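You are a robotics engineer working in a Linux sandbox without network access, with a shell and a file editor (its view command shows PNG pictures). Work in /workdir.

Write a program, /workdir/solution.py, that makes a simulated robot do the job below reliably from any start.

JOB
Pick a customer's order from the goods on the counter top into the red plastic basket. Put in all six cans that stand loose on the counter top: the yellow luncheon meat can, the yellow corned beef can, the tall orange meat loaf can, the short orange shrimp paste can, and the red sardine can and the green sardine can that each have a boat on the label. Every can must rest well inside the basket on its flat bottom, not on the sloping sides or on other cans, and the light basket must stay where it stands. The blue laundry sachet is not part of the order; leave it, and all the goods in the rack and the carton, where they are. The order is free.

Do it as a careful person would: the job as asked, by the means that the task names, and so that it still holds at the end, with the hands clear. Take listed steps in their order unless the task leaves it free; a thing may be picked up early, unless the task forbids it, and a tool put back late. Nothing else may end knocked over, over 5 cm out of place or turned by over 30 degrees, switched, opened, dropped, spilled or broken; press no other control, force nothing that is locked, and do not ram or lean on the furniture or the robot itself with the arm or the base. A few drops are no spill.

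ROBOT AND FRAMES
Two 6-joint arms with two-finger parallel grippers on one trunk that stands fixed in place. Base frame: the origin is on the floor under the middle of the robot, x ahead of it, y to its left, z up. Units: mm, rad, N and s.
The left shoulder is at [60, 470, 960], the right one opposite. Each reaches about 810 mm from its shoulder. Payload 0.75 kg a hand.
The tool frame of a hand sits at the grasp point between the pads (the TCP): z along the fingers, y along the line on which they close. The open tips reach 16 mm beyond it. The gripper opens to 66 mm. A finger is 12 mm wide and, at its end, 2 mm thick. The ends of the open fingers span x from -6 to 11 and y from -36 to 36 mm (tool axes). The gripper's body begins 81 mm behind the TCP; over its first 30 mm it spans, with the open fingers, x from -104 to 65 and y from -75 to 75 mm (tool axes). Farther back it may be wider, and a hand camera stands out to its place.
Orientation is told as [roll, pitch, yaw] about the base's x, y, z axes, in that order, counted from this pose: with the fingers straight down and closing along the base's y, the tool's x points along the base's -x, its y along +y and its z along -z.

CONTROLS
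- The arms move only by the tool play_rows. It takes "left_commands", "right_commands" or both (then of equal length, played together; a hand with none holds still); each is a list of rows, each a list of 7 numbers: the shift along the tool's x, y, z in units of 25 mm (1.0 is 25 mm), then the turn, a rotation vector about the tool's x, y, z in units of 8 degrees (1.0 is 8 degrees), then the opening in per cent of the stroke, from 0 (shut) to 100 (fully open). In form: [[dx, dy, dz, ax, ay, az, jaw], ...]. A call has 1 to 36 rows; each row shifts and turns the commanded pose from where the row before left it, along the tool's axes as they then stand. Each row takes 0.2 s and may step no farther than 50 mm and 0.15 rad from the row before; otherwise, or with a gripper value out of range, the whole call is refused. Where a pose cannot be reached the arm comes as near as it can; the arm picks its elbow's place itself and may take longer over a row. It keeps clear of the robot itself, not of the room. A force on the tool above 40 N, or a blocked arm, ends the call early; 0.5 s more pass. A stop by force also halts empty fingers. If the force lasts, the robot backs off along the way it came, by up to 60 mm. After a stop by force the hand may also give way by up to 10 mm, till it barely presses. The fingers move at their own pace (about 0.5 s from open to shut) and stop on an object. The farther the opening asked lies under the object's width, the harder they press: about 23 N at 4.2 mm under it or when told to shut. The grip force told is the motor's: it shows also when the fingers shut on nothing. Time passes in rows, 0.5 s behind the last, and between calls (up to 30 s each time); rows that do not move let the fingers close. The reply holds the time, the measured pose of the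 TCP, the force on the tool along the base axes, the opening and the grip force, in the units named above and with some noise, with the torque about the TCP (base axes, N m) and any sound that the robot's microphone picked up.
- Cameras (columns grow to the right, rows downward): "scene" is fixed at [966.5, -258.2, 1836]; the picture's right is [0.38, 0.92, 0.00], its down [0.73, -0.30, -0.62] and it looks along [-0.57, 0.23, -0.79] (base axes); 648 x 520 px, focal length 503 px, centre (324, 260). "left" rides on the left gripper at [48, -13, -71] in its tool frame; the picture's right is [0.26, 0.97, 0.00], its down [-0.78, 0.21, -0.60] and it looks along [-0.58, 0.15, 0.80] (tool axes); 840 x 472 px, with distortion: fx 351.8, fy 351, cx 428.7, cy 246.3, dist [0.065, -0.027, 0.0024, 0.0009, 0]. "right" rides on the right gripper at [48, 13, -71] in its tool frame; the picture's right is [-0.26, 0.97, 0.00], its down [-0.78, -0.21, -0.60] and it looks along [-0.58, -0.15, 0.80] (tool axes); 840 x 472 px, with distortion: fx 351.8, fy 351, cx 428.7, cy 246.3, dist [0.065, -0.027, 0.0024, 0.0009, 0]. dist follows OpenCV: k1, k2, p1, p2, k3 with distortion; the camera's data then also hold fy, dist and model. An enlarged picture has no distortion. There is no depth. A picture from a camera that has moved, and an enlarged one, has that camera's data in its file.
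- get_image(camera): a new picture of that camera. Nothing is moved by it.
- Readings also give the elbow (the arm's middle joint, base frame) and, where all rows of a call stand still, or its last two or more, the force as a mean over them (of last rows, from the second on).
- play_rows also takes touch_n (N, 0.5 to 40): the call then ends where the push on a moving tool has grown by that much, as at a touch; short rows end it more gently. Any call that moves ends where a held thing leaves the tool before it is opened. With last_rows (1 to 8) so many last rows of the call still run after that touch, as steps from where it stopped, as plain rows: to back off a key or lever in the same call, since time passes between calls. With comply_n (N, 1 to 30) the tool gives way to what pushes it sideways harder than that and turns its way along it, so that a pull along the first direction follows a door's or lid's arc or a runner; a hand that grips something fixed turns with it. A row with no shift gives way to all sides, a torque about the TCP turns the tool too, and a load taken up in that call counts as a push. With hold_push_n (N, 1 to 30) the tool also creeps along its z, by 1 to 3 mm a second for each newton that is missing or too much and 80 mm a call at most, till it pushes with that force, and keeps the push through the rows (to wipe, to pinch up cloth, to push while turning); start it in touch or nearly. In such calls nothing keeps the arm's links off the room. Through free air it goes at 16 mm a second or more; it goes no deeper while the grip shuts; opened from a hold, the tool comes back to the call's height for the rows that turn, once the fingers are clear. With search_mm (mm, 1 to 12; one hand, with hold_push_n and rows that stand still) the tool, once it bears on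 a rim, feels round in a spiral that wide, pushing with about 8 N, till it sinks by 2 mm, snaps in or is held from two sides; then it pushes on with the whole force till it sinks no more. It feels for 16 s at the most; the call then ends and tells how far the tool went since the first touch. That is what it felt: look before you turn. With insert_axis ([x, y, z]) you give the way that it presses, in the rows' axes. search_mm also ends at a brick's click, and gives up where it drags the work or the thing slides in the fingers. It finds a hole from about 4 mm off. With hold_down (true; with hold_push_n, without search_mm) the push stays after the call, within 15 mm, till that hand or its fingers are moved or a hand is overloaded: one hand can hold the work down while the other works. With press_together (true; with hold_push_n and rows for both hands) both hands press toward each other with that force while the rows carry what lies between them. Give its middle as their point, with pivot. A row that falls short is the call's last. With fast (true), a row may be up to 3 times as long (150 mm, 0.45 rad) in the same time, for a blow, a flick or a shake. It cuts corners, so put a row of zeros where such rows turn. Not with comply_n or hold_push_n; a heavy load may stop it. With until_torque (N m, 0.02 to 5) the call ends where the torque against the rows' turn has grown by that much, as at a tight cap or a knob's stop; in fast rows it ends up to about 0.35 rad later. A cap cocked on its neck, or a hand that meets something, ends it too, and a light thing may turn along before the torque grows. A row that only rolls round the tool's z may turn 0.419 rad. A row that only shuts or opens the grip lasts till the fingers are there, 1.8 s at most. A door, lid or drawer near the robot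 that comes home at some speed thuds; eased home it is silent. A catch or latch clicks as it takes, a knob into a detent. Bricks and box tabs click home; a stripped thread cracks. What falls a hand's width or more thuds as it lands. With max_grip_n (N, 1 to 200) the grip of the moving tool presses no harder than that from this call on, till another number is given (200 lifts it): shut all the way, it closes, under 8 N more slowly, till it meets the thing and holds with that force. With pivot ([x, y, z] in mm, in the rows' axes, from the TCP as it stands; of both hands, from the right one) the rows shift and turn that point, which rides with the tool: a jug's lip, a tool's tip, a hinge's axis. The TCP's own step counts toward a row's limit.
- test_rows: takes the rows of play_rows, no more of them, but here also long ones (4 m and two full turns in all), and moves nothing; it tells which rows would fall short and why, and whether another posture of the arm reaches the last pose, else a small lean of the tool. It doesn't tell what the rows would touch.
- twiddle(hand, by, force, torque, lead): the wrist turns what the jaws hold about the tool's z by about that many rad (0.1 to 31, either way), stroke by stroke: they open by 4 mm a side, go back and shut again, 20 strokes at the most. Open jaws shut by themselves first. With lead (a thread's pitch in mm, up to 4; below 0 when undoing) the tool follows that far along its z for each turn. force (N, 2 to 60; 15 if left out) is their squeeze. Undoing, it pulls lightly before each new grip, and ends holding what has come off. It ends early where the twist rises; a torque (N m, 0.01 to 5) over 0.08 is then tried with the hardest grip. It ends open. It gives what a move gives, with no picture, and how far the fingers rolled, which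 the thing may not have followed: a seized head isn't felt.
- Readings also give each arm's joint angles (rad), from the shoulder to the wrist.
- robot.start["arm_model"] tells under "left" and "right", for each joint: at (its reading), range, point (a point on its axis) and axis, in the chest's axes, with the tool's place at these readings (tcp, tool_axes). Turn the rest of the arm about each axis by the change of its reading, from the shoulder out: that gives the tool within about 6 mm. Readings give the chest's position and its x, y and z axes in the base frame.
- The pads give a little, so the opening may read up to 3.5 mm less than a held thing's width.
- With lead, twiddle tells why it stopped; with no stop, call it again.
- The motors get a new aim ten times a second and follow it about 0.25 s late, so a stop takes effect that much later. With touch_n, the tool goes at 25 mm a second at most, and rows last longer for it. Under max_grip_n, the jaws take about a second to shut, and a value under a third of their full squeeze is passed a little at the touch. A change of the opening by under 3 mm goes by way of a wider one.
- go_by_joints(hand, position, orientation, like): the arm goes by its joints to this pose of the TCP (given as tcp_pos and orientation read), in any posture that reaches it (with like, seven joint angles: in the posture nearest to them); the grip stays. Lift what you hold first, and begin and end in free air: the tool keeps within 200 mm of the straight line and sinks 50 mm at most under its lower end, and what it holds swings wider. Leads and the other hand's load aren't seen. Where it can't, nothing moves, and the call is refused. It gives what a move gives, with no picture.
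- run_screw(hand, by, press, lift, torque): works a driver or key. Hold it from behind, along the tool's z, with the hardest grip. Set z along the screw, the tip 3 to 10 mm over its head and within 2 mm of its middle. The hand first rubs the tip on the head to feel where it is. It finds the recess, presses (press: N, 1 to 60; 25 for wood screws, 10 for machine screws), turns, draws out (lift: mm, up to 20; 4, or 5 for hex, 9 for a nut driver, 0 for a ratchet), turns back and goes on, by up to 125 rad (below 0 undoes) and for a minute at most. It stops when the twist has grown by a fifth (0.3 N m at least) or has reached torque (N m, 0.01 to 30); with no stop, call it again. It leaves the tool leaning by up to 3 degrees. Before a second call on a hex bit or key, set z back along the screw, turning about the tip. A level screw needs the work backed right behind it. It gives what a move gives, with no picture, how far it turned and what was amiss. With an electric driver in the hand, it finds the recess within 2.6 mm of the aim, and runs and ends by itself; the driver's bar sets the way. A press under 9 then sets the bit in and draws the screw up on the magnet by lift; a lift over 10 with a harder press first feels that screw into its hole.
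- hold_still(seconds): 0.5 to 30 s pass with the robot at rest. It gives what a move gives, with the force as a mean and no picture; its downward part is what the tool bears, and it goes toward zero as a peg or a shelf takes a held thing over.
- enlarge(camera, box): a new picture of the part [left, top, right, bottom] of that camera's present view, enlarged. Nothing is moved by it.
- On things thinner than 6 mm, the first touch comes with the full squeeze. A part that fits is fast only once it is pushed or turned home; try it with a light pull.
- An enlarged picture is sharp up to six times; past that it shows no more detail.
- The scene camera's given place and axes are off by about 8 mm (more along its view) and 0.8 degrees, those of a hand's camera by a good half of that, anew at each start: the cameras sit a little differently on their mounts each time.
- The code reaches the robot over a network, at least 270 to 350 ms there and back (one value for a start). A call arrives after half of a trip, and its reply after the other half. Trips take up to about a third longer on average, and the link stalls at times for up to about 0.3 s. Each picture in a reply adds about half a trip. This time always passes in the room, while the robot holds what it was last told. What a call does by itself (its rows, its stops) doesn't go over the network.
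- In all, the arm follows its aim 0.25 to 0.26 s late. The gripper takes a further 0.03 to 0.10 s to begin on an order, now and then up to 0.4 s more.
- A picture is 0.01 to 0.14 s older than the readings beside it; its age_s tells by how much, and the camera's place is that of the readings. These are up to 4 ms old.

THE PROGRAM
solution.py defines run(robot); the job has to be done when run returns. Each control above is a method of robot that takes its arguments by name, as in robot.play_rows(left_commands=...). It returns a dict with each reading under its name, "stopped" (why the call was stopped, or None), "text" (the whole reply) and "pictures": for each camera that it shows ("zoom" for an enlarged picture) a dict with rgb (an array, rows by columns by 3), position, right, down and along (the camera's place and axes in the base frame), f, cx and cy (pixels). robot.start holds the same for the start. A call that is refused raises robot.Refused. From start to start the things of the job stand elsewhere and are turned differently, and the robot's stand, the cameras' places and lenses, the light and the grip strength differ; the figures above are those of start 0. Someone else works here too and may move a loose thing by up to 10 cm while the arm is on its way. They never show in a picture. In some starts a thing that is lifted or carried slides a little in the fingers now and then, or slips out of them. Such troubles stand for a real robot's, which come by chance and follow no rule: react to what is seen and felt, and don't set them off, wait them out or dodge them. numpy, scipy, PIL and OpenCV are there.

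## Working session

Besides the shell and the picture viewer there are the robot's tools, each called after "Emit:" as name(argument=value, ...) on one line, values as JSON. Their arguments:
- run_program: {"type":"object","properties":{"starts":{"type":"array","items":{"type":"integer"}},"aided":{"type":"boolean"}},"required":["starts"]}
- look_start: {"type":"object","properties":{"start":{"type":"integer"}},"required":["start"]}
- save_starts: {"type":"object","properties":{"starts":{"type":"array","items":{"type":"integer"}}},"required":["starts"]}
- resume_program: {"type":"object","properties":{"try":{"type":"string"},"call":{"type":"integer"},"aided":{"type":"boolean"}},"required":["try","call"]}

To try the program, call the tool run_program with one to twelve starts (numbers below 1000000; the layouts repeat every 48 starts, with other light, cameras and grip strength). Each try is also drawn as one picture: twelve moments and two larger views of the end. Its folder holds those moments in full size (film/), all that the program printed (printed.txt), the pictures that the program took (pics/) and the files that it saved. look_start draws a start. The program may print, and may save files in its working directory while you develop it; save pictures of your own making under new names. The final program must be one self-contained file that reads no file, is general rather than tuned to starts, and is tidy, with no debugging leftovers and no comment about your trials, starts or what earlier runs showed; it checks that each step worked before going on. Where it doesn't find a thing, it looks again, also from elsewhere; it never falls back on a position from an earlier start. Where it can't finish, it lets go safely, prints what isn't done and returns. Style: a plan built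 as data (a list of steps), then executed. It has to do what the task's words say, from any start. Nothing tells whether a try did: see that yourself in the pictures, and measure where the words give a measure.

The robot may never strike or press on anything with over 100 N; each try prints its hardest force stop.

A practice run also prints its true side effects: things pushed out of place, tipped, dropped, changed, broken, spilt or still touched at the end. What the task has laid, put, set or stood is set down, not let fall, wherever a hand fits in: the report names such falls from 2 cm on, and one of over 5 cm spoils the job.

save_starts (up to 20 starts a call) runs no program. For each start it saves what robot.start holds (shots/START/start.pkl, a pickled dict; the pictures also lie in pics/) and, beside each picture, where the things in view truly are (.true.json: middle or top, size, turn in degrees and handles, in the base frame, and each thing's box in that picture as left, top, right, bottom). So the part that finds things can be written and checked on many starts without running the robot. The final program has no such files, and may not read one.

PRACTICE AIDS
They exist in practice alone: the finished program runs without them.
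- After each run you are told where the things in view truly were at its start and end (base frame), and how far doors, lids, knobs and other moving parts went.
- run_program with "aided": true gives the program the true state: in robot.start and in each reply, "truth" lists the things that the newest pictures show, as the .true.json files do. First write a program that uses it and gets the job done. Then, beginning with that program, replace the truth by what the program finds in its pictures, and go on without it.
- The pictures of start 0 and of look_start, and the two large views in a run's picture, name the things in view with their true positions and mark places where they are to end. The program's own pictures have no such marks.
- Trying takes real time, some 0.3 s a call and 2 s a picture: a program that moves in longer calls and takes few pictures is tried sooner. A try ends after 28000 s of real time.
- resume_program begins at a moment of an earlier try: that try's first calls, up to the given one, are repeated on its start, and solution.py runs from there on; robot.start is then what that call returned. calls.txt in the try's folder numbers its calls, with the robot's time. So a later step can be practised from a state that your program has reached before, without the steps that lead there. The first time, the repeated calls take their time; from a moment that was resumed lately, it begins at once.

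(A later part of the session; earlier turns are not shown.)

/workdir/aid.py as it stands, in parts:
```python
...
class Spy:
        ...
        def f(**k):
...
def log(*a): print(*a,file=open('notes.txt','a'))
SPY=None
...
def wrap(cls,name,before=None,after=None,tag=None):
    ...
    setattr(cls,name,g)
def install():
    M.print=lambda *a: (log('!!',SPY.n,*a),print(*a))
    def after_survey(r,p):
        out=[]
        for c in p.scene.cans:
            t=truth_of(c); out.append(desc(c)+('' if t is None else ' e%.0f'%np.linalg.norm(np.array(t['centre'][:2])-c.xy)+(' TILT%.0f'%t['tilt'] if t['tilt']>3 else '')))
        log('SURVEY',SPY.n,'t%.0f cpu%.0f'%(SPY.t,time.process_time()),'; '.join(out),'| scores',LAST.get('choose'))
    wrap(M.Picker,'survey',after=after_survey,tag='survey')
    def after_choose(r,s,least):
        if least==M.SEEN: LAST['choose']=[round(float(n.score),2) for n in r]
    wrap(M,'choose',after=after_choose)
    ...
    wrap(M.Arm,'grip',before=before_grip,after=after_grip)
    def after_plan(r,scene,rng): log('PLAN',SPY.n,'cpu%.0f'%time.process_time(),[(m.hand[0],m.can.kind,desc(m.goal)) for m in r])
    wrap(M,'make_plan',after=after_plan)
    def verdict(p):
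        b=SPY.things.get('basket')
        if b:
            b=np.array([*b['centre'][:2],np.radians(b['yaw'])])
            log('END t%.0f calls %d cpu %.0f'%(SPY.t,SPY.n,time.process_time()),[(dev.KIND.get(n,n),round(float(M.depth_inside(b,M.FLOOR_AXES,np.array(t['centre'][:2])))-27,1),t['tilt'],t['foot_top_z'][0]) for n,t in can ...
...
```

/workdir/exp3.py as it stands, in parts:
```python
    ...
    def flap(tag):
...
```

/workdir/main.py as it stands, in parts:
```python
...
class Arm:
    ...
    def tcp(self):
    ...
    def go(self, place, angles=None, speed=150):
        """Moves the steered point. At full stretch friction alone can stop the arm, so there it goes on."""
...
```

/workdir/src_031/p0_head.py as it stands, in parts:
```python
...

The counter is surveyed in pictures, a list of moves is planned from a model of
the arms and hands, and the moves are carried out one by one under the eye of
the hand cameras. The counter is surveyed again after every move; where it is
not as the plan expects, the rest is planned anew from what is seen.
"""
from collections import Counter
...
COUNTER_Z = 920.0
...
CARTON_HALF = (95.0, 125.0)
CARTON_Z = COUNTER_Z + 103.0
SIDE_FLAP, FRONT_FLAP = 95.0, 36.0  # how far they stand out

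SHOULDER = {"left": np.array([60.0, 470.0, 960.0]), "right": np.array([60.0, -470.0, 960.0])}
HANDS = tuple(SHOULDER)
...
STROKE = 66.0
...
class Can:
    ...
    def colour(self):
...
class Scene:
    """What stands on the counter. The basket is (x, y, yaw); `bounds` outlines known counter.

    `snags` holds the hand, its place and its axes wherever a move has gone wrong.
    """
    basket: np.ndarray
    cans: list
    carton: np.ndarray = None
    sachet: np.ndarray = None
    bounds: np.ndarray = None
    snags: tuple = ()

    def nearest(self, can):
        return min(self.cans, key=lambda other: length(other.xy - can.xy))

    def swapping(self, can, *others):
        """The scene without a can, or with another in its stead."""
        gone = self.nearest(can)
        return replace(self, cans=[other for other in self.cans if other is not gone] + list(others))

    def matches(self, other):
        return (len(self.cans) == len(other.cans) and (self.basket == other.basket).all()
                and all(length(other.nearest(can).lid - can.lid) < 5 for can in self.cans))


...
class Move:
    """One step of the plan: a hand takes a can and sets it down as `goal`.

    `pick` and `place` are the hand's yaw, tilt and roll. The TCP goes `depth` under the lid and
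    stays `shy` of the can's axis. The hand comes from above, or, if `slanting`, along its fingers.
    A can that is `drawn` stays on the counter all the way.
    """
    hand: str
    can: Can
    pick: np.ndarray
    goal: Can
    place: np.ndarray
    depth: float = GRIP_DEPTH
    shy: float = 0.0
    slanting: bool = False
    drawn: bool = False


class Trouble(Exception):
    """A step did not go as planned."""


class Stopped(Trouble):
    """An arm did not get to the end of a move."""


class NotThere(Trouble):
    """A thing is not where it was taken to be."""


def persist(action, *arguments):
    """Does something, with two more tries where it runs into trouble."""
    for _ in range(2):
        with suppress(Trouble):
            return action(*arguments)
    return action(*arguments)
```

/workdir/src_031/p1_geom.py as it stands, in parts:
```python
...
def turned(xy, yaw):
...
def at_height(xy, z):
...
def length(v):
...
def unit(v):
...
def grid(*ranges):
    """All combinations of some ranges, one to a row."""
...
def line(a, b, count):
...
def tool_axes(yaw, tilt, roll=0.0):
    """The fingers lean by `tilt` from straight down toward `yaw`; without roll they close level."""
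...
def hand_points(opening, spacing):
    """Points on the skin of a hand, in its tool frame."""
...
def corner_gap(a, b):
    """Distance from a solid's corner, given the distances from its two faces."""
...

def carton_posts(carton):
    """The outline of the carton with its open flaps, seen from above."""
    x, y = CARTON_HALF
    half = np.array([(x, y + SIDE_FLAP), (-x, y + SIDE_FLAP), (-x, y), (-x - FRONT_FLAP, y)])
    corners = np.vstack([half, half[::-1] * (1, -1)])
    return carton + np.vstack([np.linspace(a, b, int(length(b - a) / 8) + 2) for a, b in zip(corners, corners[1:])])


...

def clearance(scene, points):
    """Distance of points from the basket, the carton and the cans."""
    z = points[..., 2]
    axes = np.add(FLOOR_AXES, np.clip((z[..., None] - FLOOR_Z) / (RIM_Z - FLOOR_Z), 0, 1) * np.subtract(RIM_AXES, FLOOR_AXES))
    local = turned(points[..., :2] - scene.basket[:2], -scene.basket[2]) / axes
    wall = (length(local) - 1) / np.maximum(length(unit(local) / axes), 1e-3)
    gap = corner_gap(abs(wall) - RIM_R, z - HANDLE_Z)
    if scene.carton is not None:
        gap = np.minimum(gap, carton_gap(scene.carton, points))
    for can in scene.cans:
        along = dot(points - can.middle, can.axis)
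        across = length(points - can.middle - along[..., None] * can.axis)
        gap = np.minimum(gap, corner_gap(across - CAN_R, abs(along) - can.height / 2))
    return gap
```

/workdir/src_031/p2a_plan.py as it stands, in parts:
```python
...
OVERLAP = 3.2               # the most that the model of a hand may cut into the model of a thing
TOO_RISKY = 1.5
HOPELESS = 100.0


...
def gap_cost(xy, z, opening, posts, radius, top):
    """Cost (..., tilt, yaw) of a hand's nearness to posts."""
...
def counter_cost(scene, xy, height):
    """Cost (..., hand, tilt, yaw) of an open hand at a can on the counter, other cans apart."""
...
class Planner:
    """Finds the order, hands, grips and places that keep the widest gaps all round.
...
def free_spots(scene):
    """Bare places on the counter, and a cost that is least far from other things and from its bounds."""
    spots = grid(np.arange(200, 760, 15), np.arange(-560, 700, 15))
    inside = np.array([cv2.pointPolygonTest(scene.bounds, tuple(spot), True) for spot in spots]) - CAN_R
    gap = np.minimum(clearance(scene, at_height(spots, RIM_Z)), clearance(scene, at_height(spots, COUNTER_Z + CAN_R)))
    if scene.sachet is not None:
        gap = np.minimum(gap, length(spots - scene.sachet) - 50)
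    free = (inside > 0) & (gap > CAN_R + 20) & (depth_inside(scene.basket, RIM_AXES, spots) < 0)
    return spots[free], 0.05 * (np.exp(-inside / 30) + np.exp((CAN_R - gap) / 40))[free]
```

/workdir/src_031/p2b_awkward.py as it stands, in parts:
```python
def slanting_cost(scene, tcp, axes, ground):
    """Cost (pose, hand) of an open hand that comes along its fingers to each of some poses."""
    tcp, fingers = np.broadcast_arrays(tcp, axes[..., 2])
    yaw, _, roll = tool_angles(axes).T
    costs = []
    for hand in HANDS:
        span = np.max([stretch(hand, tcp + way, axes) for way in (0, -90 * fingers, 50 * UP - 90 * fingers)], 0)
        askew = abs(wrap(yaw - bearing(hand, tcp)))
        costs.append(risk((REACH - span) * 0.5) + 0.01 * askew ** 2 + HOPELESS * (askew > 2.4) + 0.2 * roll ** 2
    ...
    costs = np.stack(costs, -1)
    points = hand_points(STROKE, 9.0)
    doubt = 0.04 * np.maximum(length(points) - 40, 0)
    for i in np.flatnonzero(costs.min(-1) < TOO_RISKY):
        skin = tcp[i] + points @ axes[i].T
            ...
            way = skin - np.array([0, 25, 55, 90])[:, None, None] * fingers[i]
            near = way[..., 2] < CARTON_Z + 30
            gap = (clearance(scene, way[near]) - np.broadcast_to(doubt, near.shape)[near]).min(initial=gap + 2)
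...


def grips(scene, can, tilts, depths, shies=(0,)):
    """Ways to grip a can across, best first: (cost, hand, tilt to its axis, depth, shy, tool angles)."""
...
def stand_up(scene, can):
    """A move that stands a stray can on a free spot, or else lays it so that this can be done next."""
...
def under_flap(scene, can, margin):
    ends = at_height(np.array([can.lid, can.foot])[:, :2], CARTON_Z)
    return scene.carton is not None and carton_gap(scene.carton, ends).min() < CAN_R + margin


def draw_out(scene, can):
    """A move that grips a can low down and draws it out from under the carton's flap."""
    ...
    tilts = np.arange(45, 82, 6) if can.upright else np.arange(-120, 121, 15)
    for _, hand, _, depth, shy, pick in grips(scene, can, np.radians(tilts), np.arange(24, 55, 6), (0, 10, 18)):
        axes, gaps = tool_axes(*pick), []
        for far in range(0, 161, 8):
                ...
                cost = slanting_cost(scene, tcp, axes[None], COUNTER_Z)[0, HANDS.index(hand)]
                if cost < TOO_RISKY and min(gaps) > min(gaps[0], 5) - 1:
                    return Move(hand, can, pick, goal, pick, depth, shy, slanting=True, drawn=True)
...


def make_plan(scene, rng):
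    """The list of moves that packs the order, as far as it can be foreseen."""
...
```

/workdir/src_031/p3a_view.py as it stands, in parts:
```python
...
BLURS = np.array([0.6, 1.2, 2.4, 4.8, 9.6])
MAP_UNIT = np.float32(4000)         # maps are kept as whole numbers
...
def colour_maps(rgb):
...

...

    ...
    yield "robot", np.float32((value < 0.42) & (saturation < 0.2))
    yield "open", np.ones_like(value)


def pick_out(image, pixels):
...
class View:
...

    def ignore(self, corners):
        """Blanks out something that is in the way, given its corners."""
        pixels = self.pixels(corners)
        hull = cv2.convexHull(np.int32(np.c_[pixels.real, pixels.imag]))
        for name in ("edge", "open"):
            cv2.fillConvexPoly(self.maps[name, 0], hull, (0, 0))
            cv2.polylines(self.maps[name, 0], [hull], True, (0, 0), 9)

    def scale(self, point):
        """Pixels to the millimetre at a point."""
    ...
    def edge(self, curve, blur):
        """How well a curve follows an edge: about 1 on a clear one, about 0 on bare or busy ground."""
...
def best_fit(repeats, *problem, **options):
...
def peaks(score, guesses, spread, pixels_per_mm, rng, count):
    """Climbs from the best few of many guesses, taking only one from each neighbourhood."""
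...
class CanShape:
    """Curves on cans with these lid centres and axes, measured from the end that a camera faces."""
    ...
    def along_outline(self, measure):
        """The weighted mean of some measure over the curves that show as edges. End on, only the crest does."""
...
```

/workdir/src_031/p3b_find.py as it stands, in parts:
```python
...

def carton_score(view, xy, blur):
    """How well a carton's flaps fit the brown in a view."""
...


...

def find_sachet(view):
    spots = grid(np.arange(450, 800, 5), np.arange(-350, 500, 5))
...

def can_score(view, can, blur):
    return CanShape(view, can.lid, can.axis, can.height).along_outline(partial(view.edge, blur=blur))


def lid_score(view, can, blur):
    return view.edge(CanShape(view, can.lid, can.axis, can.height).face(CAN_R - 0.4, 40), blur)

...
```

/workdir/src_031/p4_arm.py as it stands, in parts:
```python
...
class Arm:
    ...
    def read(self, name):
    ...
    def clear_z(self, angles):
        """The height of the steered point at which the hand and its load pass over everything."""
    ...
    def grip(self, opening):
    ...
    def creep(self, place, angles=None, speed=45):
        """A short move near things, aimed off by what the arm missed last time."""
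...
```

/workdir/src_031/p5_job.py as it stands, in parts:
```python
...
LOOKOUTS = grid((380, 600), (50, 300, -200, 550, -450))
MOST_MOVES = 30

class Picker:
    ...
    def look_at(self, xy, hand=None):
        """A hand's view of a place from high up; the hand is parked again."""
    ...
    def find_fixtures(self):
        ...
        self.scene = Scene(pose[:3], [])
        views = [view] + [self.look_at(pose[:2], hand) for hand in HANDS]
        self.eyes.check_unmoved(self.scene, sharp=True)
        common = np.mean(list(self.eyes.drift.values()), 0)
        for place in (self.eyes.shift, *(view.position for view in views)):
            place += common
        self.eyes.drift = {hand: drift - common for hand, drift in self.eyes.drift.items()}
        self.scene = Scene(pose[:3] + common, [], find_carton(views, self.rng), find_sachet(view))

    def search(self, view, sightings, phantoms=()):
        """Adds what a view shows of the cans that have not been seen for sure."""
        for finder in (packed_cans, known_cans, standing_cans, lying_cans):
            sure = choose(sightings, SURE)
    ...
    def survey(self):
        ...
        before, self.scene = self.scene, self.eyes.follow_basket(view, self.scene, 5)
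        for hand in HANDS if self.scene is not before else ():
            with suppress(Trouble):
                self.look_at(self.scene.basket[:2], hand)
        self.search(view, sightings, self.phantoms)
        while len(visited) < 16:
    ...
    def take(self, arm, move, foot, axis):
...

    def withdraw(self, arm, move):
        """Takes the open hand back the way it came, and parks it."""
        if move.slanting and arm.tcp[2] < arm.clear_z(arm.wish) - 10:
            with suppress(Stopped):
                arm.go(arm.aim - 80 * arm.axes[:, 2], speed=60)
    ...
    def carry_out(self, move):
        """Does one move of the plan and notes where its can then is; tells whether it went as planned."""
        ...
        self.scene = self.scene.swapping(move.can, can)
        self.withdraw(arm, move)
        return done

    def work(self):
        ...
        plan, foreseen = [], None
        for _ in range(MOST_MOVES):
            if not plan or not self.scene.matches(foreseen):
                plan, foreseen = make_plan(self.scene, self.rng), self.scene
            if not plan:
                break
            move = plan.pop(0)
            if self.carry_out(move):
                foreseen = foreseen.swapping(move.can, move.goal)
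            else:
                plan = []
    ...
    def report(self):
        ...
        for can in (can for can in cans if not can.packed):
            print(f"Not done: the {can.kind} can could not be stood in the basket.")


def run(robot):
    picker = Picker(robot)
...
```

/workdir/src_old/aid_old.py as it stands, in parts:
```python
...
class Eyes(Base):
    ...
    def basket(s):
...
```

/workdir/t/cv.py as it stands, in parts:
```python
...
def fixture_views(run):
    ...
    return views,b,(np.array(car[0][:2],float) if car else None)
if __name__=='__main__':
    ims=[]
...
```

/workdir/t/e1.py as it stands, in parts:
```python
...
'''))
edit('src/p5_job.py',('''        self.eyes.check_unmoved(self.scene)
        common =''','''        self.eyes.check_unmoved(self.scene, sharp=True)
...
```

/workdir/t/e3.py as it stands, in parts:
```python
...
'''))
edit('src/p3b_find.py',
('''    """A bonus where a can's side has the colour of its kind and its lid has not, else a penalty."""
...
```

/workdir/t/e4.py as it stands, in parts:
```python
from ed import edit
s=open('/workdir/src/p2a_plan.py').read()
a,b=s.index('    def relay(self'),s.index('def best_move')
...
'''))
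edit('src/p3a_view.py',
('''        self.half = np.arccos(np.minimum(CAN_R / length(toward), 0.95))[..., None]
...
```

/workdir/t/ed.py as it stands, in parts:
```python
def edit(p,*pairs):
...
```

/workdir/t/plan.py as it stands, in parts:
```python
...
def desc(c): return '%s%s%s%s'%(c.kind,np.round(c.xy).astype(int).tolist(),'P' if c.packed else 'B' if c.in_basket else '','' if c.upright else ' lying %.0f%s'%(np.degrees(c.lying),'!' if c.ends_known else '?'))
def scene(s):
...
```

View /workdir/v/a.png

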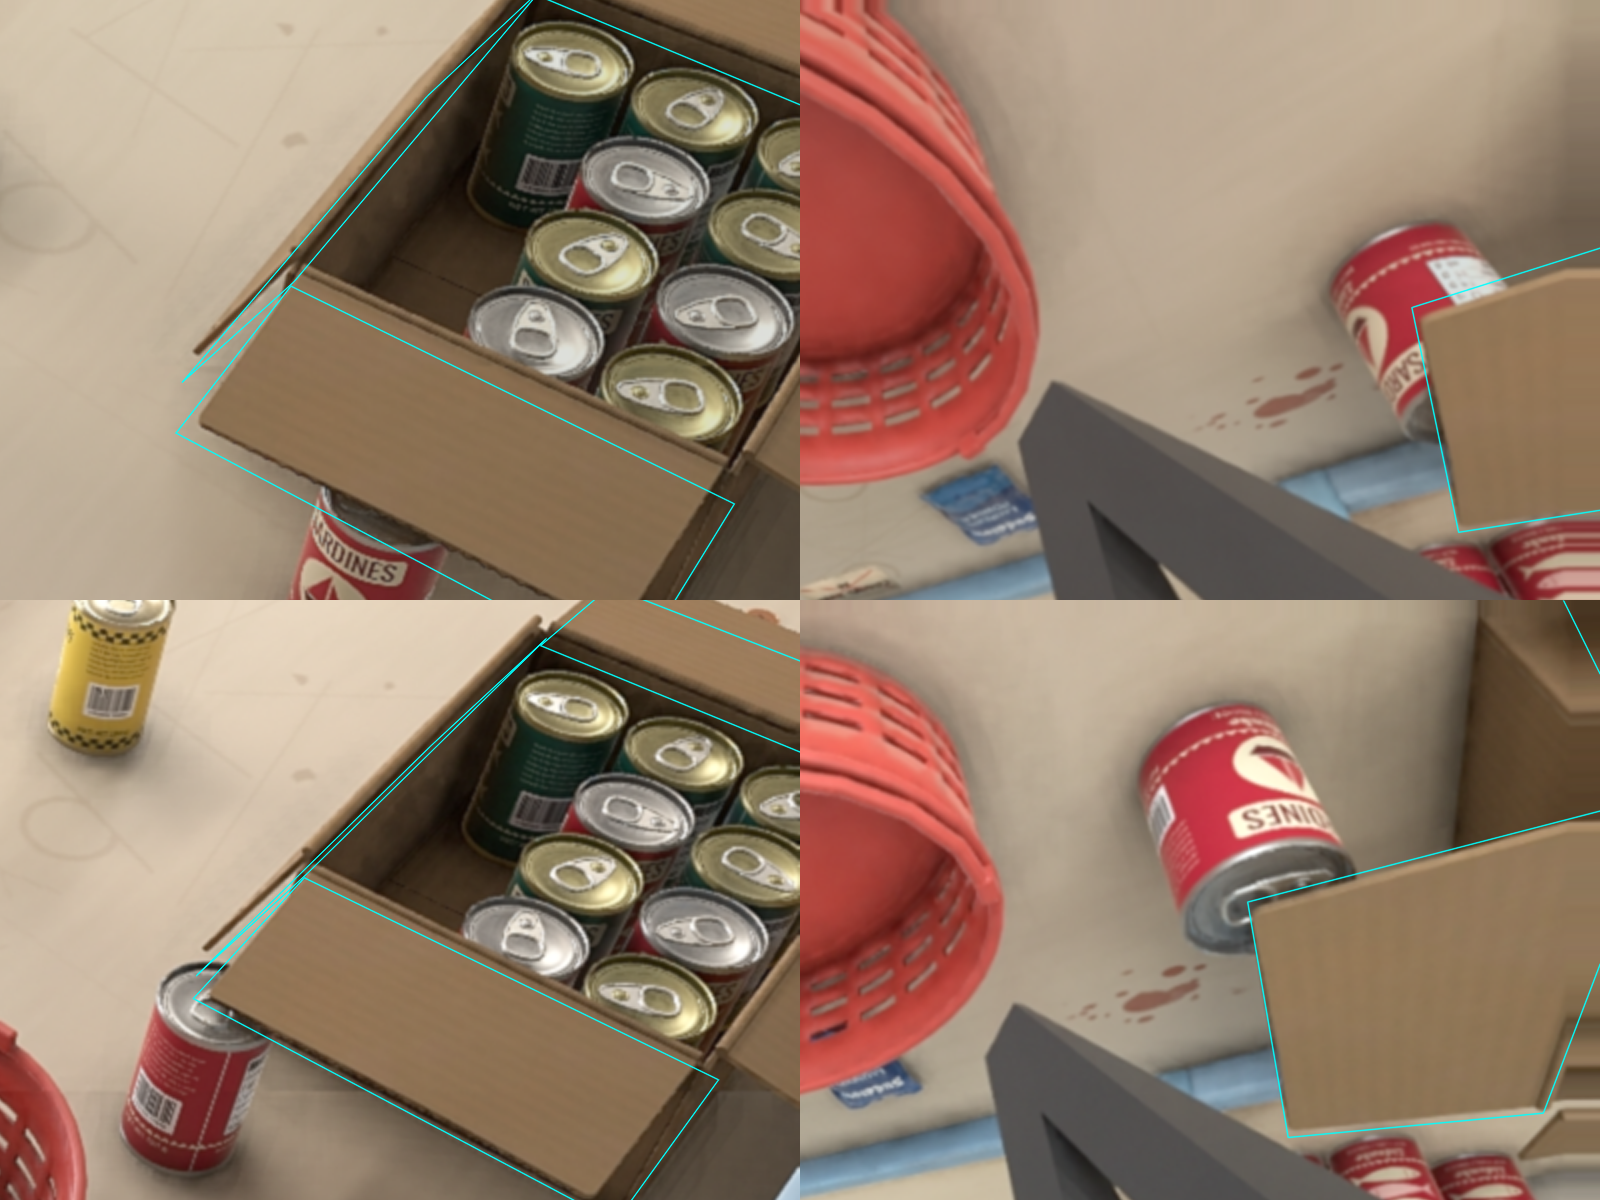

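```bash
cd /workdir/t && cat > cv2_.py <<'E'
from cv import *
from multiprocessing import Pool
def quad_score(view,corners,blur):
    total=0
    for k in range(4):
        side=M.line(corners[:,k-1],corners[:,k],15); inward=M.unit(corners[:,(k+1)%4]-corners[:,k])[:,None]*4
        total=total+(view.edge(side,blur)+.5*(view.colour("card",side+inward,blur)-view.colour("card",side-inward,blur)))*(k!=1)/3
    return total
def job(run):
    try: V,b,c=fixture_views(run)
    except Exception as e: return run,None
    if c is None: return run,None
    out=[]
    for v in V[:2]:
        def corners(t):
            x0,x1,y1=t[:,0]-92,t[:,1]+92,t[:,2]-217; o=0*x0
            return np.stack([np.c_[x0,o-124,o+103],np.c_[x1,o-124,o+103],np.c_[x1,y1,o+93],np.c_[x0,y1,o+93]],1)+np.r_[c,920]
        t,val=M.best_fit(3,lambda t,bl:quad_score(v,corners(t),bl),np.zeros(3),(6,6,6),v.scale(np.r_[c,1000]),rng)
        out.append(np.r_[t,val*100])
    return run,np.array(out)
if __name__=='__main__':
    runs=[r[9:] for r in sorted(glob.glob('/workdir/runs/02[6-9]_*'))]
    with Pool(2) as p: R=[r for r in p.map(job,runs) if r[1] is not None]
    A=np.array([r[1] for r in R])
    for k in (0,1):
        g=A[:,k][A[:,k,3]>75]; print(k,len(g),'mean',g.mean(0),'sd',g.std(0),'half',((g[:,1]-g[:,0])/2+92).round(1))
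E
nproc; time python cv2_.py
```

```text
2
0 19 mean [  2.6  -6.2   1.5 112.9] sd [ 2.5  4.6  4.8 12.8] half [89.  88.4 87.9 88.  87.9 87.9 88.2 87.7 88.8 87.9 87.9 87.2 87.3 88.  88.3 88.3 87.4 87.7 80.6]
1 7 mean [ 0.1 -3.7  1.2 95.8] sd [ 1.   1.8  1.4 15.3] half [91.  89.5 89.7 89.9 90.3 89.6 90.9]
real	1m44.731s
user	3m1.251s
sys	0m1.639s
```

```bash
cd /workdir/t && cat > e5.py <<'E'
from ed import edit
edit('src/p0_head.py',
('''the arms and hands, and the moves are carried out one by one under the eye of
the hand cameras. The counter is surveyed again after every move; where it is
not as the plan expects, the rest is planned anew from what is seen.
''','''the arms and hands, and the steps are carried out one by one under the eye of
the hand cameras. The counter is surveyed again after every step; where it is
not as the plan expects, the rest is planned anew from what is seen. A can under
the carton's open flap is drawn out, or else the flap is lifted and laid back.
'''),
('a list of moves is planned','a list of steps is planned'),
('''SIDE_FLAP, FRONT_FLAP = 95.0, 36.0  # how far they stand out
''','''SIDE_FLAP, FRONT_FLAP = 92.0, 36.0  # how far they stand out
FLAP_HALF = 89.5                    # half a side flap's length
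LAID, RAISED = -0.1, 2.2            # a side flap's angle over the level, in rad
'''),
('''    `snags` holds the hand, its place and its axes wherever a move has gone wrong.
''','''    `flap` is the angle of the carton's right flap. `snags` holds the hand, its place and its axes
    wherever a move has gone wrong.
'''),
('''    bounds: np.ndarray = None
''','''    bounds: np.ndarray = None
    flap: float = LAID
'''),
('''(self.basket == other.basket).all()
''','''(self.basket == other.basket).all()
                and abs(self.flap - other.flap) < 0.12
'''),
('''    drawn: bool = False

''','''    drawn: bool = False

    def outcome(self, scene):
        return scene.swapping(self.can, self.goal)


@dataclass
class Fold:
    """One step of the plan: shut fingers turn the carton's right flap to an angle.

    The TCP goes along `way`, with the hand's yaw, tilt and roll at `angles`.
    """
    hand: str
    flap: float
    way: np.ndarray
    angles: np.ndarray

    def outcome(self, scene):
        return replace(scene, flap=self.flap)

'''))
s=open('/workdir/src/p1_geom.py').read()
a,b=s.index('def carton_posts'),s.index('def clearance')
s=s[:a]+'''def by_flap(angle, along, out, off=0.0):
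    """A place along the right flap's hinge, out from it and off its upper face, if the carton is at (0, 0)."""
    y, z = np.moveaxis(turned(np.stack(np.broadcast_arrays(out, off), -1), angle), -1, 0)
    return np.stack(np.broadcast_arrays(along, -CARTON_HALF[1] - y, CARTON_Z + z), -1)


def flap_corners(carton, angle=LAID):
    """The corners of the right flap at an angle, of the left flap and of the hanging front flap."""
    across, out = np.array([(-1, 1, 1, -1), (0, 0, 1, 1)])
    right, left = (by_flap(turn, across * FLAP_HALF, out * SIDE_FLAP) for turn in (angle, LAID))
    front = np.c_[-CARTON_HALF[0] - out * FRONT_FLAP, across * (CARTON_HALF[1] - 5), CARTON_Z + 4 - out * 86]
    return [at_height(carton, 0)[..., None, :] + flap for flap in (right, left * (1, -1, 1), front)]


def carton_posts(scene):
    """Points round the carton's flaps, in sets of like height: (places, top)."""
    points = np.vstack([line(a, b, int(length(b - a) / 8) + 2) for flap in flap_corners(scene.carton, scene.flap)
                        for a, b in zip(flap, np.roll(flap, 1, 0))])
    tops = CARTON_Z + 20 * np.ceil(np.maximum(points[:, 2] - CARTON_Z - 5, 0) / 20)
    return [(points[tops == top, :2], top) for top in np.unique(tops)]


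def carton_gap(scene, points):
    """Distance of points from the carton: its box with the hanging front flap, and its side flaps.

    These give a little to a push from below.
    """
    (x, y), (dx, dy, z) = CARTON_HALF, np.moveaxis(points - at_height(scene.carton, CARTON_Z), -1, 0)
    front = FRONT_FLAP * np.clip(0.1 - z / 86, 0, 1)
    box = corner_gap(corner_gap(abs(dx + front / 2) - x - front / 2, abs(dy) - y), z)
    out, off = np.moveaxis(turned(np.stack([abs(dy) - y, z], -1), -max(scene.flap, 0) * (dy < 0)), -1, 0)
    flaps = corner_gap(corner_gap(abs(dx) - FLAP_HALF, abs(out - SIDE_FLAP / 2) - SIDE_FLAP / 2), abs(off) - 4)
    return np.minimum(box, flaps)


'''+s[b:]
s=s.replace('carton_gap(scene.carton, points))','carton_gap(scene, points))')
open('/workdir/src/p1_geom.py','w').write(s)
edit('src/p2a_plan.py',
('''    if scene.carton is not None:
        cost = cost + gap_cost(xy, z, STROKE, carton_posts(scene.carton), 2.0, CARTON_Z)
''','''    if scene.carton is not None:
        cost = cost + np.max([gap_cost(xy, z, STROKE, posts, 2.0, top) for posts, top in carton_posts(scene)], 0)
'''),
('''    free = (inside > 0) &''','''    if scene.flap != LAID:          # a carried can does not pass over a raised flap
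        gap = np.minimum(gap, scene.carton[1] - CARTON_HALF[1] - spots[:, 1])
    free = (inside > 0) &'''))
edit('src/p2b_awkward.py',
('''def slanting_cost(scene, tcp, axes, ground):
    """Cost (pose, hand) of an open hand that''','''def slanting_cost(scene, tcp, axes, ground, opening=STROKE):
    """Cost (pose, hand) of a hand that'''),
('points = hand_points(STROKE, 9.0)\n    doubt','points = hand_points(opening, 9.0)\n    doubt'),
('near = way[..., 2] < CARTON_Z + 30','near = way[..., 2] < CARTON_Z + 30 + SIDE_FLAP * (scene.flap != LAID)'),
('carton_gap(scene.carton, ends)','carton_gap(scene, ends)'),
('''    for _, hand, _, depth, shy, pick in grips(scene, can, np.radians(tilts), np.arange(24, 55, 6), (0, 10, 18)):
        axes, gaps''','''    for first, hand, _, depth, shy, pick in grips(scene, can, np.radians(tilts), np.arange(24, 55, 6), (0, 10)):
        axes, gaps'''),
('if cost < TOO_RISKY and min(gaps)','if max(first, cost) < DRAW_LIMIT and min(gaps)'))
s=open('/workdir/src/p2b_awkward.py').read()
s=s[:s.index('def make_plan')]+'''def fold(scene, goal):
    """Steps, one or none, in which the fingertips get behind the flap's front end and turn it to an angle."""
    if scene.flap == goal:
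        return []
    yaw, tilt, bite, out, behind = grid(np.radians(np.arange(-30, 41, 10)), np.radians(np.arange(44, 69, 8)),
                                        (13, 19), np.arange(28, 85, 14), (30, 42, 54)).T
    axes, sense, carton = tool_axes(yaw, tilt), np.sign(goal - scene.flap), at_height(scene.carton, 0)
    entries = carton + by_flap(scene.flap, bite - FLAP_HALF, out, -sense * behind) - 16 * axes[..., 2]
    costs = slanting_cost(scene, entries, axes, COUNTER_Z, 0) + (0.001 * (behind - out) - 0.01 * bite)[:, None]
    i, hand = divmod(costs.argmin(), len(HANDS))
    tips = by_flap(np.linspace(scene.flap, goal, 9), bite[i] - FLAP_HALF, np.linspace(out[i], 72, 9), -sense * 9)
    way = np.vstack([entries[i], carton + tips - 16 * axes[i, :, 2]])
    return [Fold(HANDS[hand], goal, way, np.array([yaw[i], tilt[i], 0]))] if costs.min() < TOO_RISKY else []


def make_plan(scene, rng):
    """The list of steps that packs the order, as far as it can be foreseen.

    The flap is raised only for cans that cannot be had otherwise, when no other can is left to take.
    """
    loose, ready = [can for can in scene.cans if not can.packed], []
    covered = [can for can in loose if under_flap(replace(scene, flap=LAID), can, 4) and can.xy[1] < scene.carton[1]]
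    for can in loose if scene.flap == LAID else covered:
        if under_flap(scene, can, 4):
            move = draw_out(scene, can)
        elif can.in_basket or not can.upright:
            move = stand_up(scene, can)
        else:
            move = ready.append(can)
        if move:
            return [move] + (make_plan(move.outcome(scene), rng) if move.goal.upright else [])
    if ready:
        return Planner(scene, ready, rng).plan()
    if covered and scene.flap < RAISED - 0.3:
        rest = make_plan(replace(scene, flap=RAISED), rng)
        if isinstance(next(iter(rest), None), Move):
            return [step for first in fold(scene, RAISED) for step in (first, *rest)]
    return fold(scene, LAID)


'''
open('/workdir/src/p2b_awkward.py','w').write(s)
edit('src/p2a_plan.py',('TOO_RISKY = 1.5\n','TOO_RISKY = 1.5\nDRAW_LIMIT = 0.0\n'))
s=open('/workdir/src/p3b_find.py').read()
a,b=s.index('def carton_score'),s.index('def find_sachet')
s=s[:a]+'''def flap_score(view, corners, blur):
    """How well a flap fits the brown in a view."""
    first, second, third = (np.roll(corners, shift, -2) for shift in (1, 0, -1))
    sides, inward = line(first, second, 15), 5 * unit(third - second)[..., None, :]
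    inside, outside, middle = (view.colour("card", sides + steps * inward, blur) for steps in (1, -1, 5))
    return (view.edge(sides, blur) + inside - outside + middle / 2).mean(-1)


def find_carton(views, rng):
    def score(xy, blur):
        return sum(weight * flap_score(view, corners, blur)
                   for view in views for corners, weight in zip(flap_corners(xy), (1.5, 0.5, 0.5)))

    guesses = grid(np.arange(600, 900, 8), np.arange(150, 700, 8))
    xy, value = peaks(score, guesses, (6, 6), views[0].scale(np.array([700, 300, CARTON_Z])), rng, 3)[0]
    return xy if value > 0.9 else None


def find_flap(views, carton):
    """The angle of the carton's right flap. Each view may have the carton a little off."""
    angles, places = np.arange(-0.26, 2.8, 0.02), carton + grid(*[np.arange(-6, 7, 3)] * 2)
    corners = flap_corners(places[:, None], angles[:, None])[0]
    angle = angles[sum(flap_score(view, corners, BLURS[1]).max(0) for view in views).argmax()]
    return LAID if abs(angle - LAID) < 0.15 else angle


'''+s[b:]
open('/workdir/src/p3b_find.py','w').write(s)
edit('src/p3b_find.py',
('''def can_score(view, can, blur):
    return CanShape(view, can.lid, can.axis, can.height).along_outline(partial(view.edge, blur=blur))
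''','''def can_score(view, can, blur):
    """How well a can's outline follows edges, as far as the carton's flap does not hide it."""
    shape = CanShape(view, can.lid, can.axis, can.height)
    hidden = shape.along_outline(partial(view.colour, "flap", blur=0))
    return shape.along_outline(partial(view.edge, blur=blur)) / np.maximum(1 - hidden, 0.5)
'''))
edit('src/p3a_view.py',
('''    yield "open", np.ones_like(value)
''','''    yield "open", np.ones_like(value)
    yield "flap", np.zeros_like(value)
'''),
('''    def ignore(self, corners):
        """Blanks out something that is in the way, given its corners."""
        pixels = self.pixels(corners)
        hull = cv2.convexHull(np.int32(np.c_[pixels.real, pixels.imag]))
        for name in ("edge", "open"):
            cv2.fillConvexPoly(self.maps[name, 0], hull, (0, 0))
            cv2.polylines(self.maps[name, 0], [hull], True, (0, 0), 9)
''','''    def ignore(self, corners, mark=("open", 0)):
        """Blanks out the edges of something that is in the way, given its corners, and marks it in a map."""
        pixels = self.pixels(corners)
        hull = cv2.convexHull(np.int32(np.c_[pixels.real, pixels.imag]))
        for name, value in (("edge", 0), mark):
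            cv2.fillConvexPoly(self.maps[name, 0], hull, [float(value * MAP_UNIT)] * 2)
            cv2.polylines(self.maps[name, 0], [hull], True, [float(value * MAP_UNIT)] * 2, 9)
        self.maps = {(name, blur): values for (name, blur), values in self.maps.items() if not blur}
'''))
edit('src/p5_job.py',
('MOST_MOVES = 30','MOST_STEPS = 32'),
('''        for finder in (packed_cans,''','''        if self.scene.carton is not None:
            view.ignore(flap_corners(self.scene.carton, self.scene.flap)[0], ("flap", 1))
        for finder in (packed_cans,'''),
('''        for hand in HANDS if self.scene is not before else ():
            with suppress(Trouble):
                self.look_at(self.scene.basket[:2], hand)
''','''        views = [view]
        for hand in HANDS if self.scene is not before or self.scene.flap != LAID else ():
            with suppress(Trouble):
                views.append(self.look_at(self.scene.basket[:2], hand))
        if self.scene.flap != LAID:
            self.scene = replace(self.scene, flap=find_flap(views, self.scene.carton))
'''),
('''    def withdraw(self, arm, move):
        """Takes the open hand back the way it came, and parks it."""
        if move.slanting and arm.tcp[2] < arm.clear_z(arm.wish) - 10:
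''','''    def withdraw(self, arm, slanting):
        """Takes the empty hand back the way it came, and parks it."""
        if slanting:
'''),
('''        self.withdraw(arm, move)
        return done
''','''        self.withdraw(arm, move.slanting and arm.tcp[2] < arm.clear_z(arm.wish) - 10)
        return done

    def turn_flap(self, step):
        """Does one fold of the plan. The flap counts as raised till a survey shows its angle."""
        arm, way = self.arms[step.hand], step.way + self.eyes.drift[step.hand]
        entry, done = way[0] - 90 * tool_axes(*step.angles)[:, 2], False
        self.scene = replace(self.scene, flap=RAISED)
        try:
            arm.go(at_height(entry[:2], max(entry[2], arm.clear_z(step.angles))), step.angles, speed=120)
            arm.grip(0)
            for place in (entry, *way):
                arm.creep(place, speed=60)
            done = True
        except Trouble as trouble:
            print(f"Trouble: {trouble}.")
            self.scene.snags += ((arm.hand, step.way[0, :2], tool_axes(*step.angles)),)
        self.withdraw(arm, arm.opening == 0)
        return done
'''),
('''        for _ in range(MOST_MOVES):
            if not plan or not self.scene.matches(foreseen):
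                plan, foreseen = make_plan(self.scene, self.rng), self.scene
            if not plan:
                break
            move = plan.pop(0)
            if self.carry_out(move):
                foreseen = foreseen.swapping(move.can, move.goal)
''','''        for steps_left in range(MOST_STEPS, 0, -1):
            if steps_left < 3:
                plan, foreseen = fold(self.scene, LAID), self.scene
            elif not plan or not self.scene.matches(foreseen):
                plan, foreseen = make_plan(self.scene, self.rng), self.scene
            if not plan:
                break
            step = plan.pop(0)
            if self.carry_out(step) if isinstance(step, Move) else self.turn_flap(step):
                foreseen = step.outcome(foreseen)
'''),
('''could not be stood in the basket.")
''','''could not be stood in the basket.")
        if self.scene and self.scene.flap != LAID:
            print("Not done: the carton's flap could not be laid back.")
'''))
E
python e5.py && cd .. && sh build.sh && cd t && cat > d46.py <<'E'
from plan import *
dev.CARTON[45]=(705,450)
for s in map(int,sys.argv[1:]):
    sc=scene(s); can=[c for c in sc.cans if c.kind=='red'][0]
    for lim in (0.25,0.5,1.5):
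        M.DRAW_LIMIT=lim; m=M.draw_out(sc,can); print(s,'draw',lim,m and (np.degrees(m.pick),m.depth,m.shy,m.goal.xy))
        if m: break
    M.DRAW_LIMIT=0
    P=M.make_plan(sc,np.random.default_rng(0))
    for m in P: sc=m.outcome(sc)
    for k in range(2):
      t=time.time(); P=M.make_plan(sc,np.random.default_rng(0)); print('  %.1fs'%(time.time()-t))
      for m in P:
        if isinstance(m,M.Move):
            print('   ',m.hand,desc(m.can),np.degrees(m.pick),'->',desc(m.goal),np.degrees(m.place),m.depth,'cost %.2f'%M.counter_cost(sc,m.can.xy,87.5).min())
        else: print('    fold',m.hand,m.flap,np.degrees(m.angles),m.way[[0,1,5,-1]].round().tolist(),'cost',M.slanting_cost(sc,m.way[:1],M.tool_axes(*m.angles)[None],920,0).round(3)[0,0])
        sc=m.outcome(sc)
E
python d46.py 47 45 43 15 3 7 34
```

```text
47 draw 0.25 None
47 draw 0.5 None
47 draw 1.5 None
  25.0s
    fold left 2.2 [-10.  60.   0.] [[571.0, 226.0, 984.0], [571.0, 223.0, 1016.0], [571.0, 238.0, 1082.0], [571.0, 313.0, 1095.0]] cost 0.06
    left red[625, 216] [10. 28.  0.] -> red[449, 57]P [ 0. 28.  0.] 14.0 cost 0.47
  6.4s
    fold left -0.1 [-30.  68.   0.] [[572.0, 356.0, 1079.0], [572.0, 339.0, 1092.0], [572.0, 251.0, 1101.0], [572.0, 210.0, 1031.0]] cost 0.01
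45 draw 0.25 None
45 draw 0.5 None
45 draw 1.5 (array([-5., 57.,  0.]), np.float64(54.0), np.float64(10.0), array([565.4, 257.4]))
  16.1s
    fold left 2.2 [ 0. 60.  0.] [[621.0, 289.0, 973.0], [621.0, 284.0, 1018.0], [621.0, 289.0, 1076.0], [621.0, 360.0, 1095.0]] cost 0.011
    left red[661, 249] [10. 41.  0.] -> red[515, 250] [-30.  41.   0.] 14.0 cost 0.02
    left red[515, 250] [-30.  10.   0.] -> red[328, 75]P [ 0. 10.  0.] 14.0 cost 0.00
  4.5s
    fold left -0.1 [-30.  68.   0.] [[622.0, 406.0, 1079.0], [622.0, 389.0, 1092.0], [622.0, 301.0, 1101.0], [622.0, 260.0, 1031.0]] cost 0.011
43 draw 0.25 None
43 draw 0.5 None
43 draw 1.5 (array([10., 57.,  0.]), np.float64(24.0), np.float64(10.0), array([512.5, 207.3]))
  39.6s
    fold left 2.2 [ 0. 60.  0.] [[565.0, 194.0, 993.0], [565.0, 192.0, 1014.0], [565.0, 228.0, 1094.0], [565.0, 310.0, 1095.0]] cost 0.045
    left red[607, 224] [30. 53.  0.] -> red[290, -200] [-70.  53.   0.] 14.0 cost 0.08
    right red[290, -200] [50. 20.  0.] -> red[380, 1]P [30. 20.  0.] 14.0 cost 0.00
  7.6s
    fold left -0.1 [-30.  68.   0.] [[572.0, 356.0, 1079.0], [572.0, 339.0, 1092.0], [572.0, 251.0, 1101.0], [572.0, 210.0, 1031.0]] cost 0.01
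15 draw 0.25 None
15 draw 0.5 None
15 draw 1.5 None
  30.6s
    fold left 2.2 [ 0. 68.  0.] [[571.0, 196.0, 979.0], [571.0, 192.0, 1012.0], [571.0, 228.0, 1092.0], [571.0, 310.0, 1093.0]] cost 0.006
    left red[646, 200] [20. 53.  0.] -> red[305, -185] [-40.  53.   0.] 14.0 cost 0.05
    right red[305, -185] [50. 10.  0.] -> red[334, -40]P [10. 10.  0.] 14.0 cost 0.00
  4.5s
    fold left -0.1 [-30.  68.   0.] [[573.0, 356.0, 1079.0], [573.0, 339.0, 1092.0], [573.0, 251.0, 1101.0], [573.0, 210.0, 1031.0]] cost 0.01
3 draw 0.25 (array([ 0., 51.,  0.]), np.float64(54.0), np.float64(0.0), array([563., 143.]))
  18.8s
    fold left 2.2 [ 0. 68.  0.] [[621.0, 187.0, 983.0], [621.0, 184.0, 1016.0], [621.0, 189.0, 1074.0], [621.0, 260.0, 1093.0]] cost 0.035
    left red[635, 143] [ 0. 53.  0.] -> red[365, 55] [-40.  53.   0.] 14.0 cost 0.03
    right red[365, 55] [50. 28.  0.] -> red[547, -96]P [10. 28.  0.] 14.0 cost 0.00
  4.3s
    fold left -0.1 [-30.  68.   0.] [[623.0, 306.0, 1079.0], [623.0, 289.0, 1092.0], [623.0, 201.0, 1101.0], [623.0, 160.0, 1031.0]] cost 0.01
7 draw 0.25 (array([-10.,  63.,  -0.]), np.float64(36.0), np.float64(0.0), array([510. , 200.1]))
  16.8s
    fold left 2.2 [10. 68.  0.] [[570.0, 249.0, 984.0], [570.0, 245.0, 1017.0], [570.0, 240.0, 1068.0], [570.0, 308.0, 1093.0]] cost 0.021
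    left red[573, 189] [-10.  28.   0.] -> red[320, -50] [-60.  28.   0.] 14.0 cost 0.01
    right red[320, -50] [60. 10.  0.] -> red[470, -94]P [40. 10.  0.] 14.0 cost 0.00
  4.0s
    fold left -0.1 [-30.  68.   0.] [[572.0, 356.0, 1079.0], [572.0, 339.0, 1092.0], [572.0, 251.0, 1101.0], [572.0, 210.0, 1031.0]] cost 0.01
34 draw 0.25 (array([-10.,  51.,   0.]), np.float64(54.0), np.float64(0.0), array([565.9, 198.7]))
  17.7s
    fold left 2.2 [10. 68.  0.] [[620.0, 249.0, 984.0], [620.0, 245.0, 1017.0], [620.0, 240.0, 1068.0], [620.0, 308.0, 1093.0]] cost 0.021
    left red[621, 189] [-20.  28.   0.] -> red[388, -8]P [-60.  28.   0.] 14.0 cost 0.01
  4.7s
    fold left -0.1 [-30.  68.   0.] [[622.0, 356.0, 1079.0], [622.0, 339.0, 1092.0], [622.0, 251.0, 1101.0], [622.0, 210.0, 1031.0]] cost 0.01
```

```bash
cd /workdir/t && cat > e6.py <<'E'
from ed import edit
s=open('/workdir/src/p2b_awkward.py').read()
a,b=s.index('    axes, sense, carton = tool_axes(yaw, tilt)'),s.index('def make_plan')
s=s[:a]+'''    axes, sense = tool_axes(yaw, tilt), np.sign(goal - scene.flap)
    angles = np.r_[scene.flap, np.linspace(scene.flap, goal, 9)][:, None]
    tips = by_flap(angles, bite - FLAP_HALF, np.vstack([out, np.linspace(out, 72, 9)]),
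                   -sense * np.vstack([behind, np.full((9, len(out)), 9)]))
    ways = at_height(scene.carton, 0) + tips - 16 * axes[..., 2]
    costs = sum(slanting_cost(scene, ways[end], axes, COUNTER_Z, 0) for end in (0, -1))
    i, hand = divmod((costs + (0.001 * (behind - out) - 0.01 * bite)[:, None]).argmin(), len(HANDS))
    return [Fold(HANDS[hand], goal, ways[:, i], np.array([yaw[i], tilt[i], 0]))] if costs[i, hand] < TOO_RISKY else []


'''+s[b:]
open('/workdir/src/p2b_awkward.py','w').write(s)
edit('src/p2b_awkward.py',
('def draw_out(scene, can):','def draw_out(scene, can, limit):'),
('< DRAW_LIMIT and','< limit and'),
('move = draw_out(scene, can)','move = draw_out(scene, can, DRAW_LIMIT if can in covered and scene.flap == LAID else TOO_RISKY)'))
edit('aid.py',
("[(m.hand[0],m.can.kind,desc(m.goal)) for m in r])","[(m.hand[0],m.can.kind,desc(m.goal)) if isinstance(m,M.Move) else ('fold',m.flap) for m in r])"),
("    def verdict(p):","""    def flap_truth():
        for e in SPY.log[::-1]:
            for t in e['truth'] or ():
                if t['name']=='sardine carton right flap': return 'true flap %.1f deg, pivot %s (call %d)'%(180-t['now'],t['pivot'],e['n'])
    wrap(M.Picker,'turn_flap',before=lambda p,f:log('FOLD',SPY.n,f.hand,f.flap,np.degrees(f.angles),f.way[[0,-1]].tolist() and f.way[0],f.way[-1],flap_truth()),tag='fold')
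    wrap(M,'find_flap',after=lambda r,views,c:log('   flap seen %.1f'%np.degrees(r),'alone',[round(float(np.degrees(_ff([v],c))),1) for v in views],flap_truth()))
    def verdict(p):"""),
("def install():\n","def install():\n    _ff=M.find_flap\n"))
E
python e6.py && cd .. && sh build.sh && cd t && sed -i 's/M.DRAW_LIMIT=lim; m=M.draw_out(sc,can)/m=M.draw_out(sc,can,lim)/' d46.py && python d46.py 47 7 && sh ../use.sh aid
```

```text
47 draw 0.25 None
47 draw 0.5 None
47 draw 1.5 None
  19.6s
    fold left 2.2 [-10.  60.   0.] [[571.0, 226.0, 984.0], [571.0, 223.0, 1016.0], [571.0, 238.0, 1082.0], [571.0, 313.0, 1095.0]] cost 0.06
    left red[625, 216] [10. 28.  0.] -> red[449, 57]P [ 0. 28.  0.] 14.0 cost 0.47
  9.1s
    fold left -0.1 [-20.  52.   0.] [[573.0, 363.0, 1076.0], [573.0, 336.0, 1095.0], [573.0, 248.0, 1105.0], [573.0, 207.0, 1035.0]] cost 0.004
7 draw 0.25 (array([-10.,  63.,  -0.]), np.float64(36.0), np.float64(0.0), array([510. , 200.1]))
  28.3s
    fold left 2.2 [10. 68.  0.] [[570.0, 249.0, 984.0], [570.0, 245.0, 1017.0], [570.0, 240.0, 1068.0], [570.0, 308.0, 1093.0]] cost 0.021
    left red[573, 189] [-10.  28.   0.] -> red[320, -50] [-60.  28.   0.] 14.0 cost 0.01
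    right red[320, -50] [60. 10.  0.] -> red[470, -94]P [40. 10.  0.] 14.0 cost 0.00
  15.4s
    fold left -0.1 [-20.  52.   0.] [[573.0, 363.0, 1076.0], [573.0, 336.0, 1095.0], [573.0, 248.0, 1105.0], [573.0, 207.0, 1035.0]] cost 0.004
```

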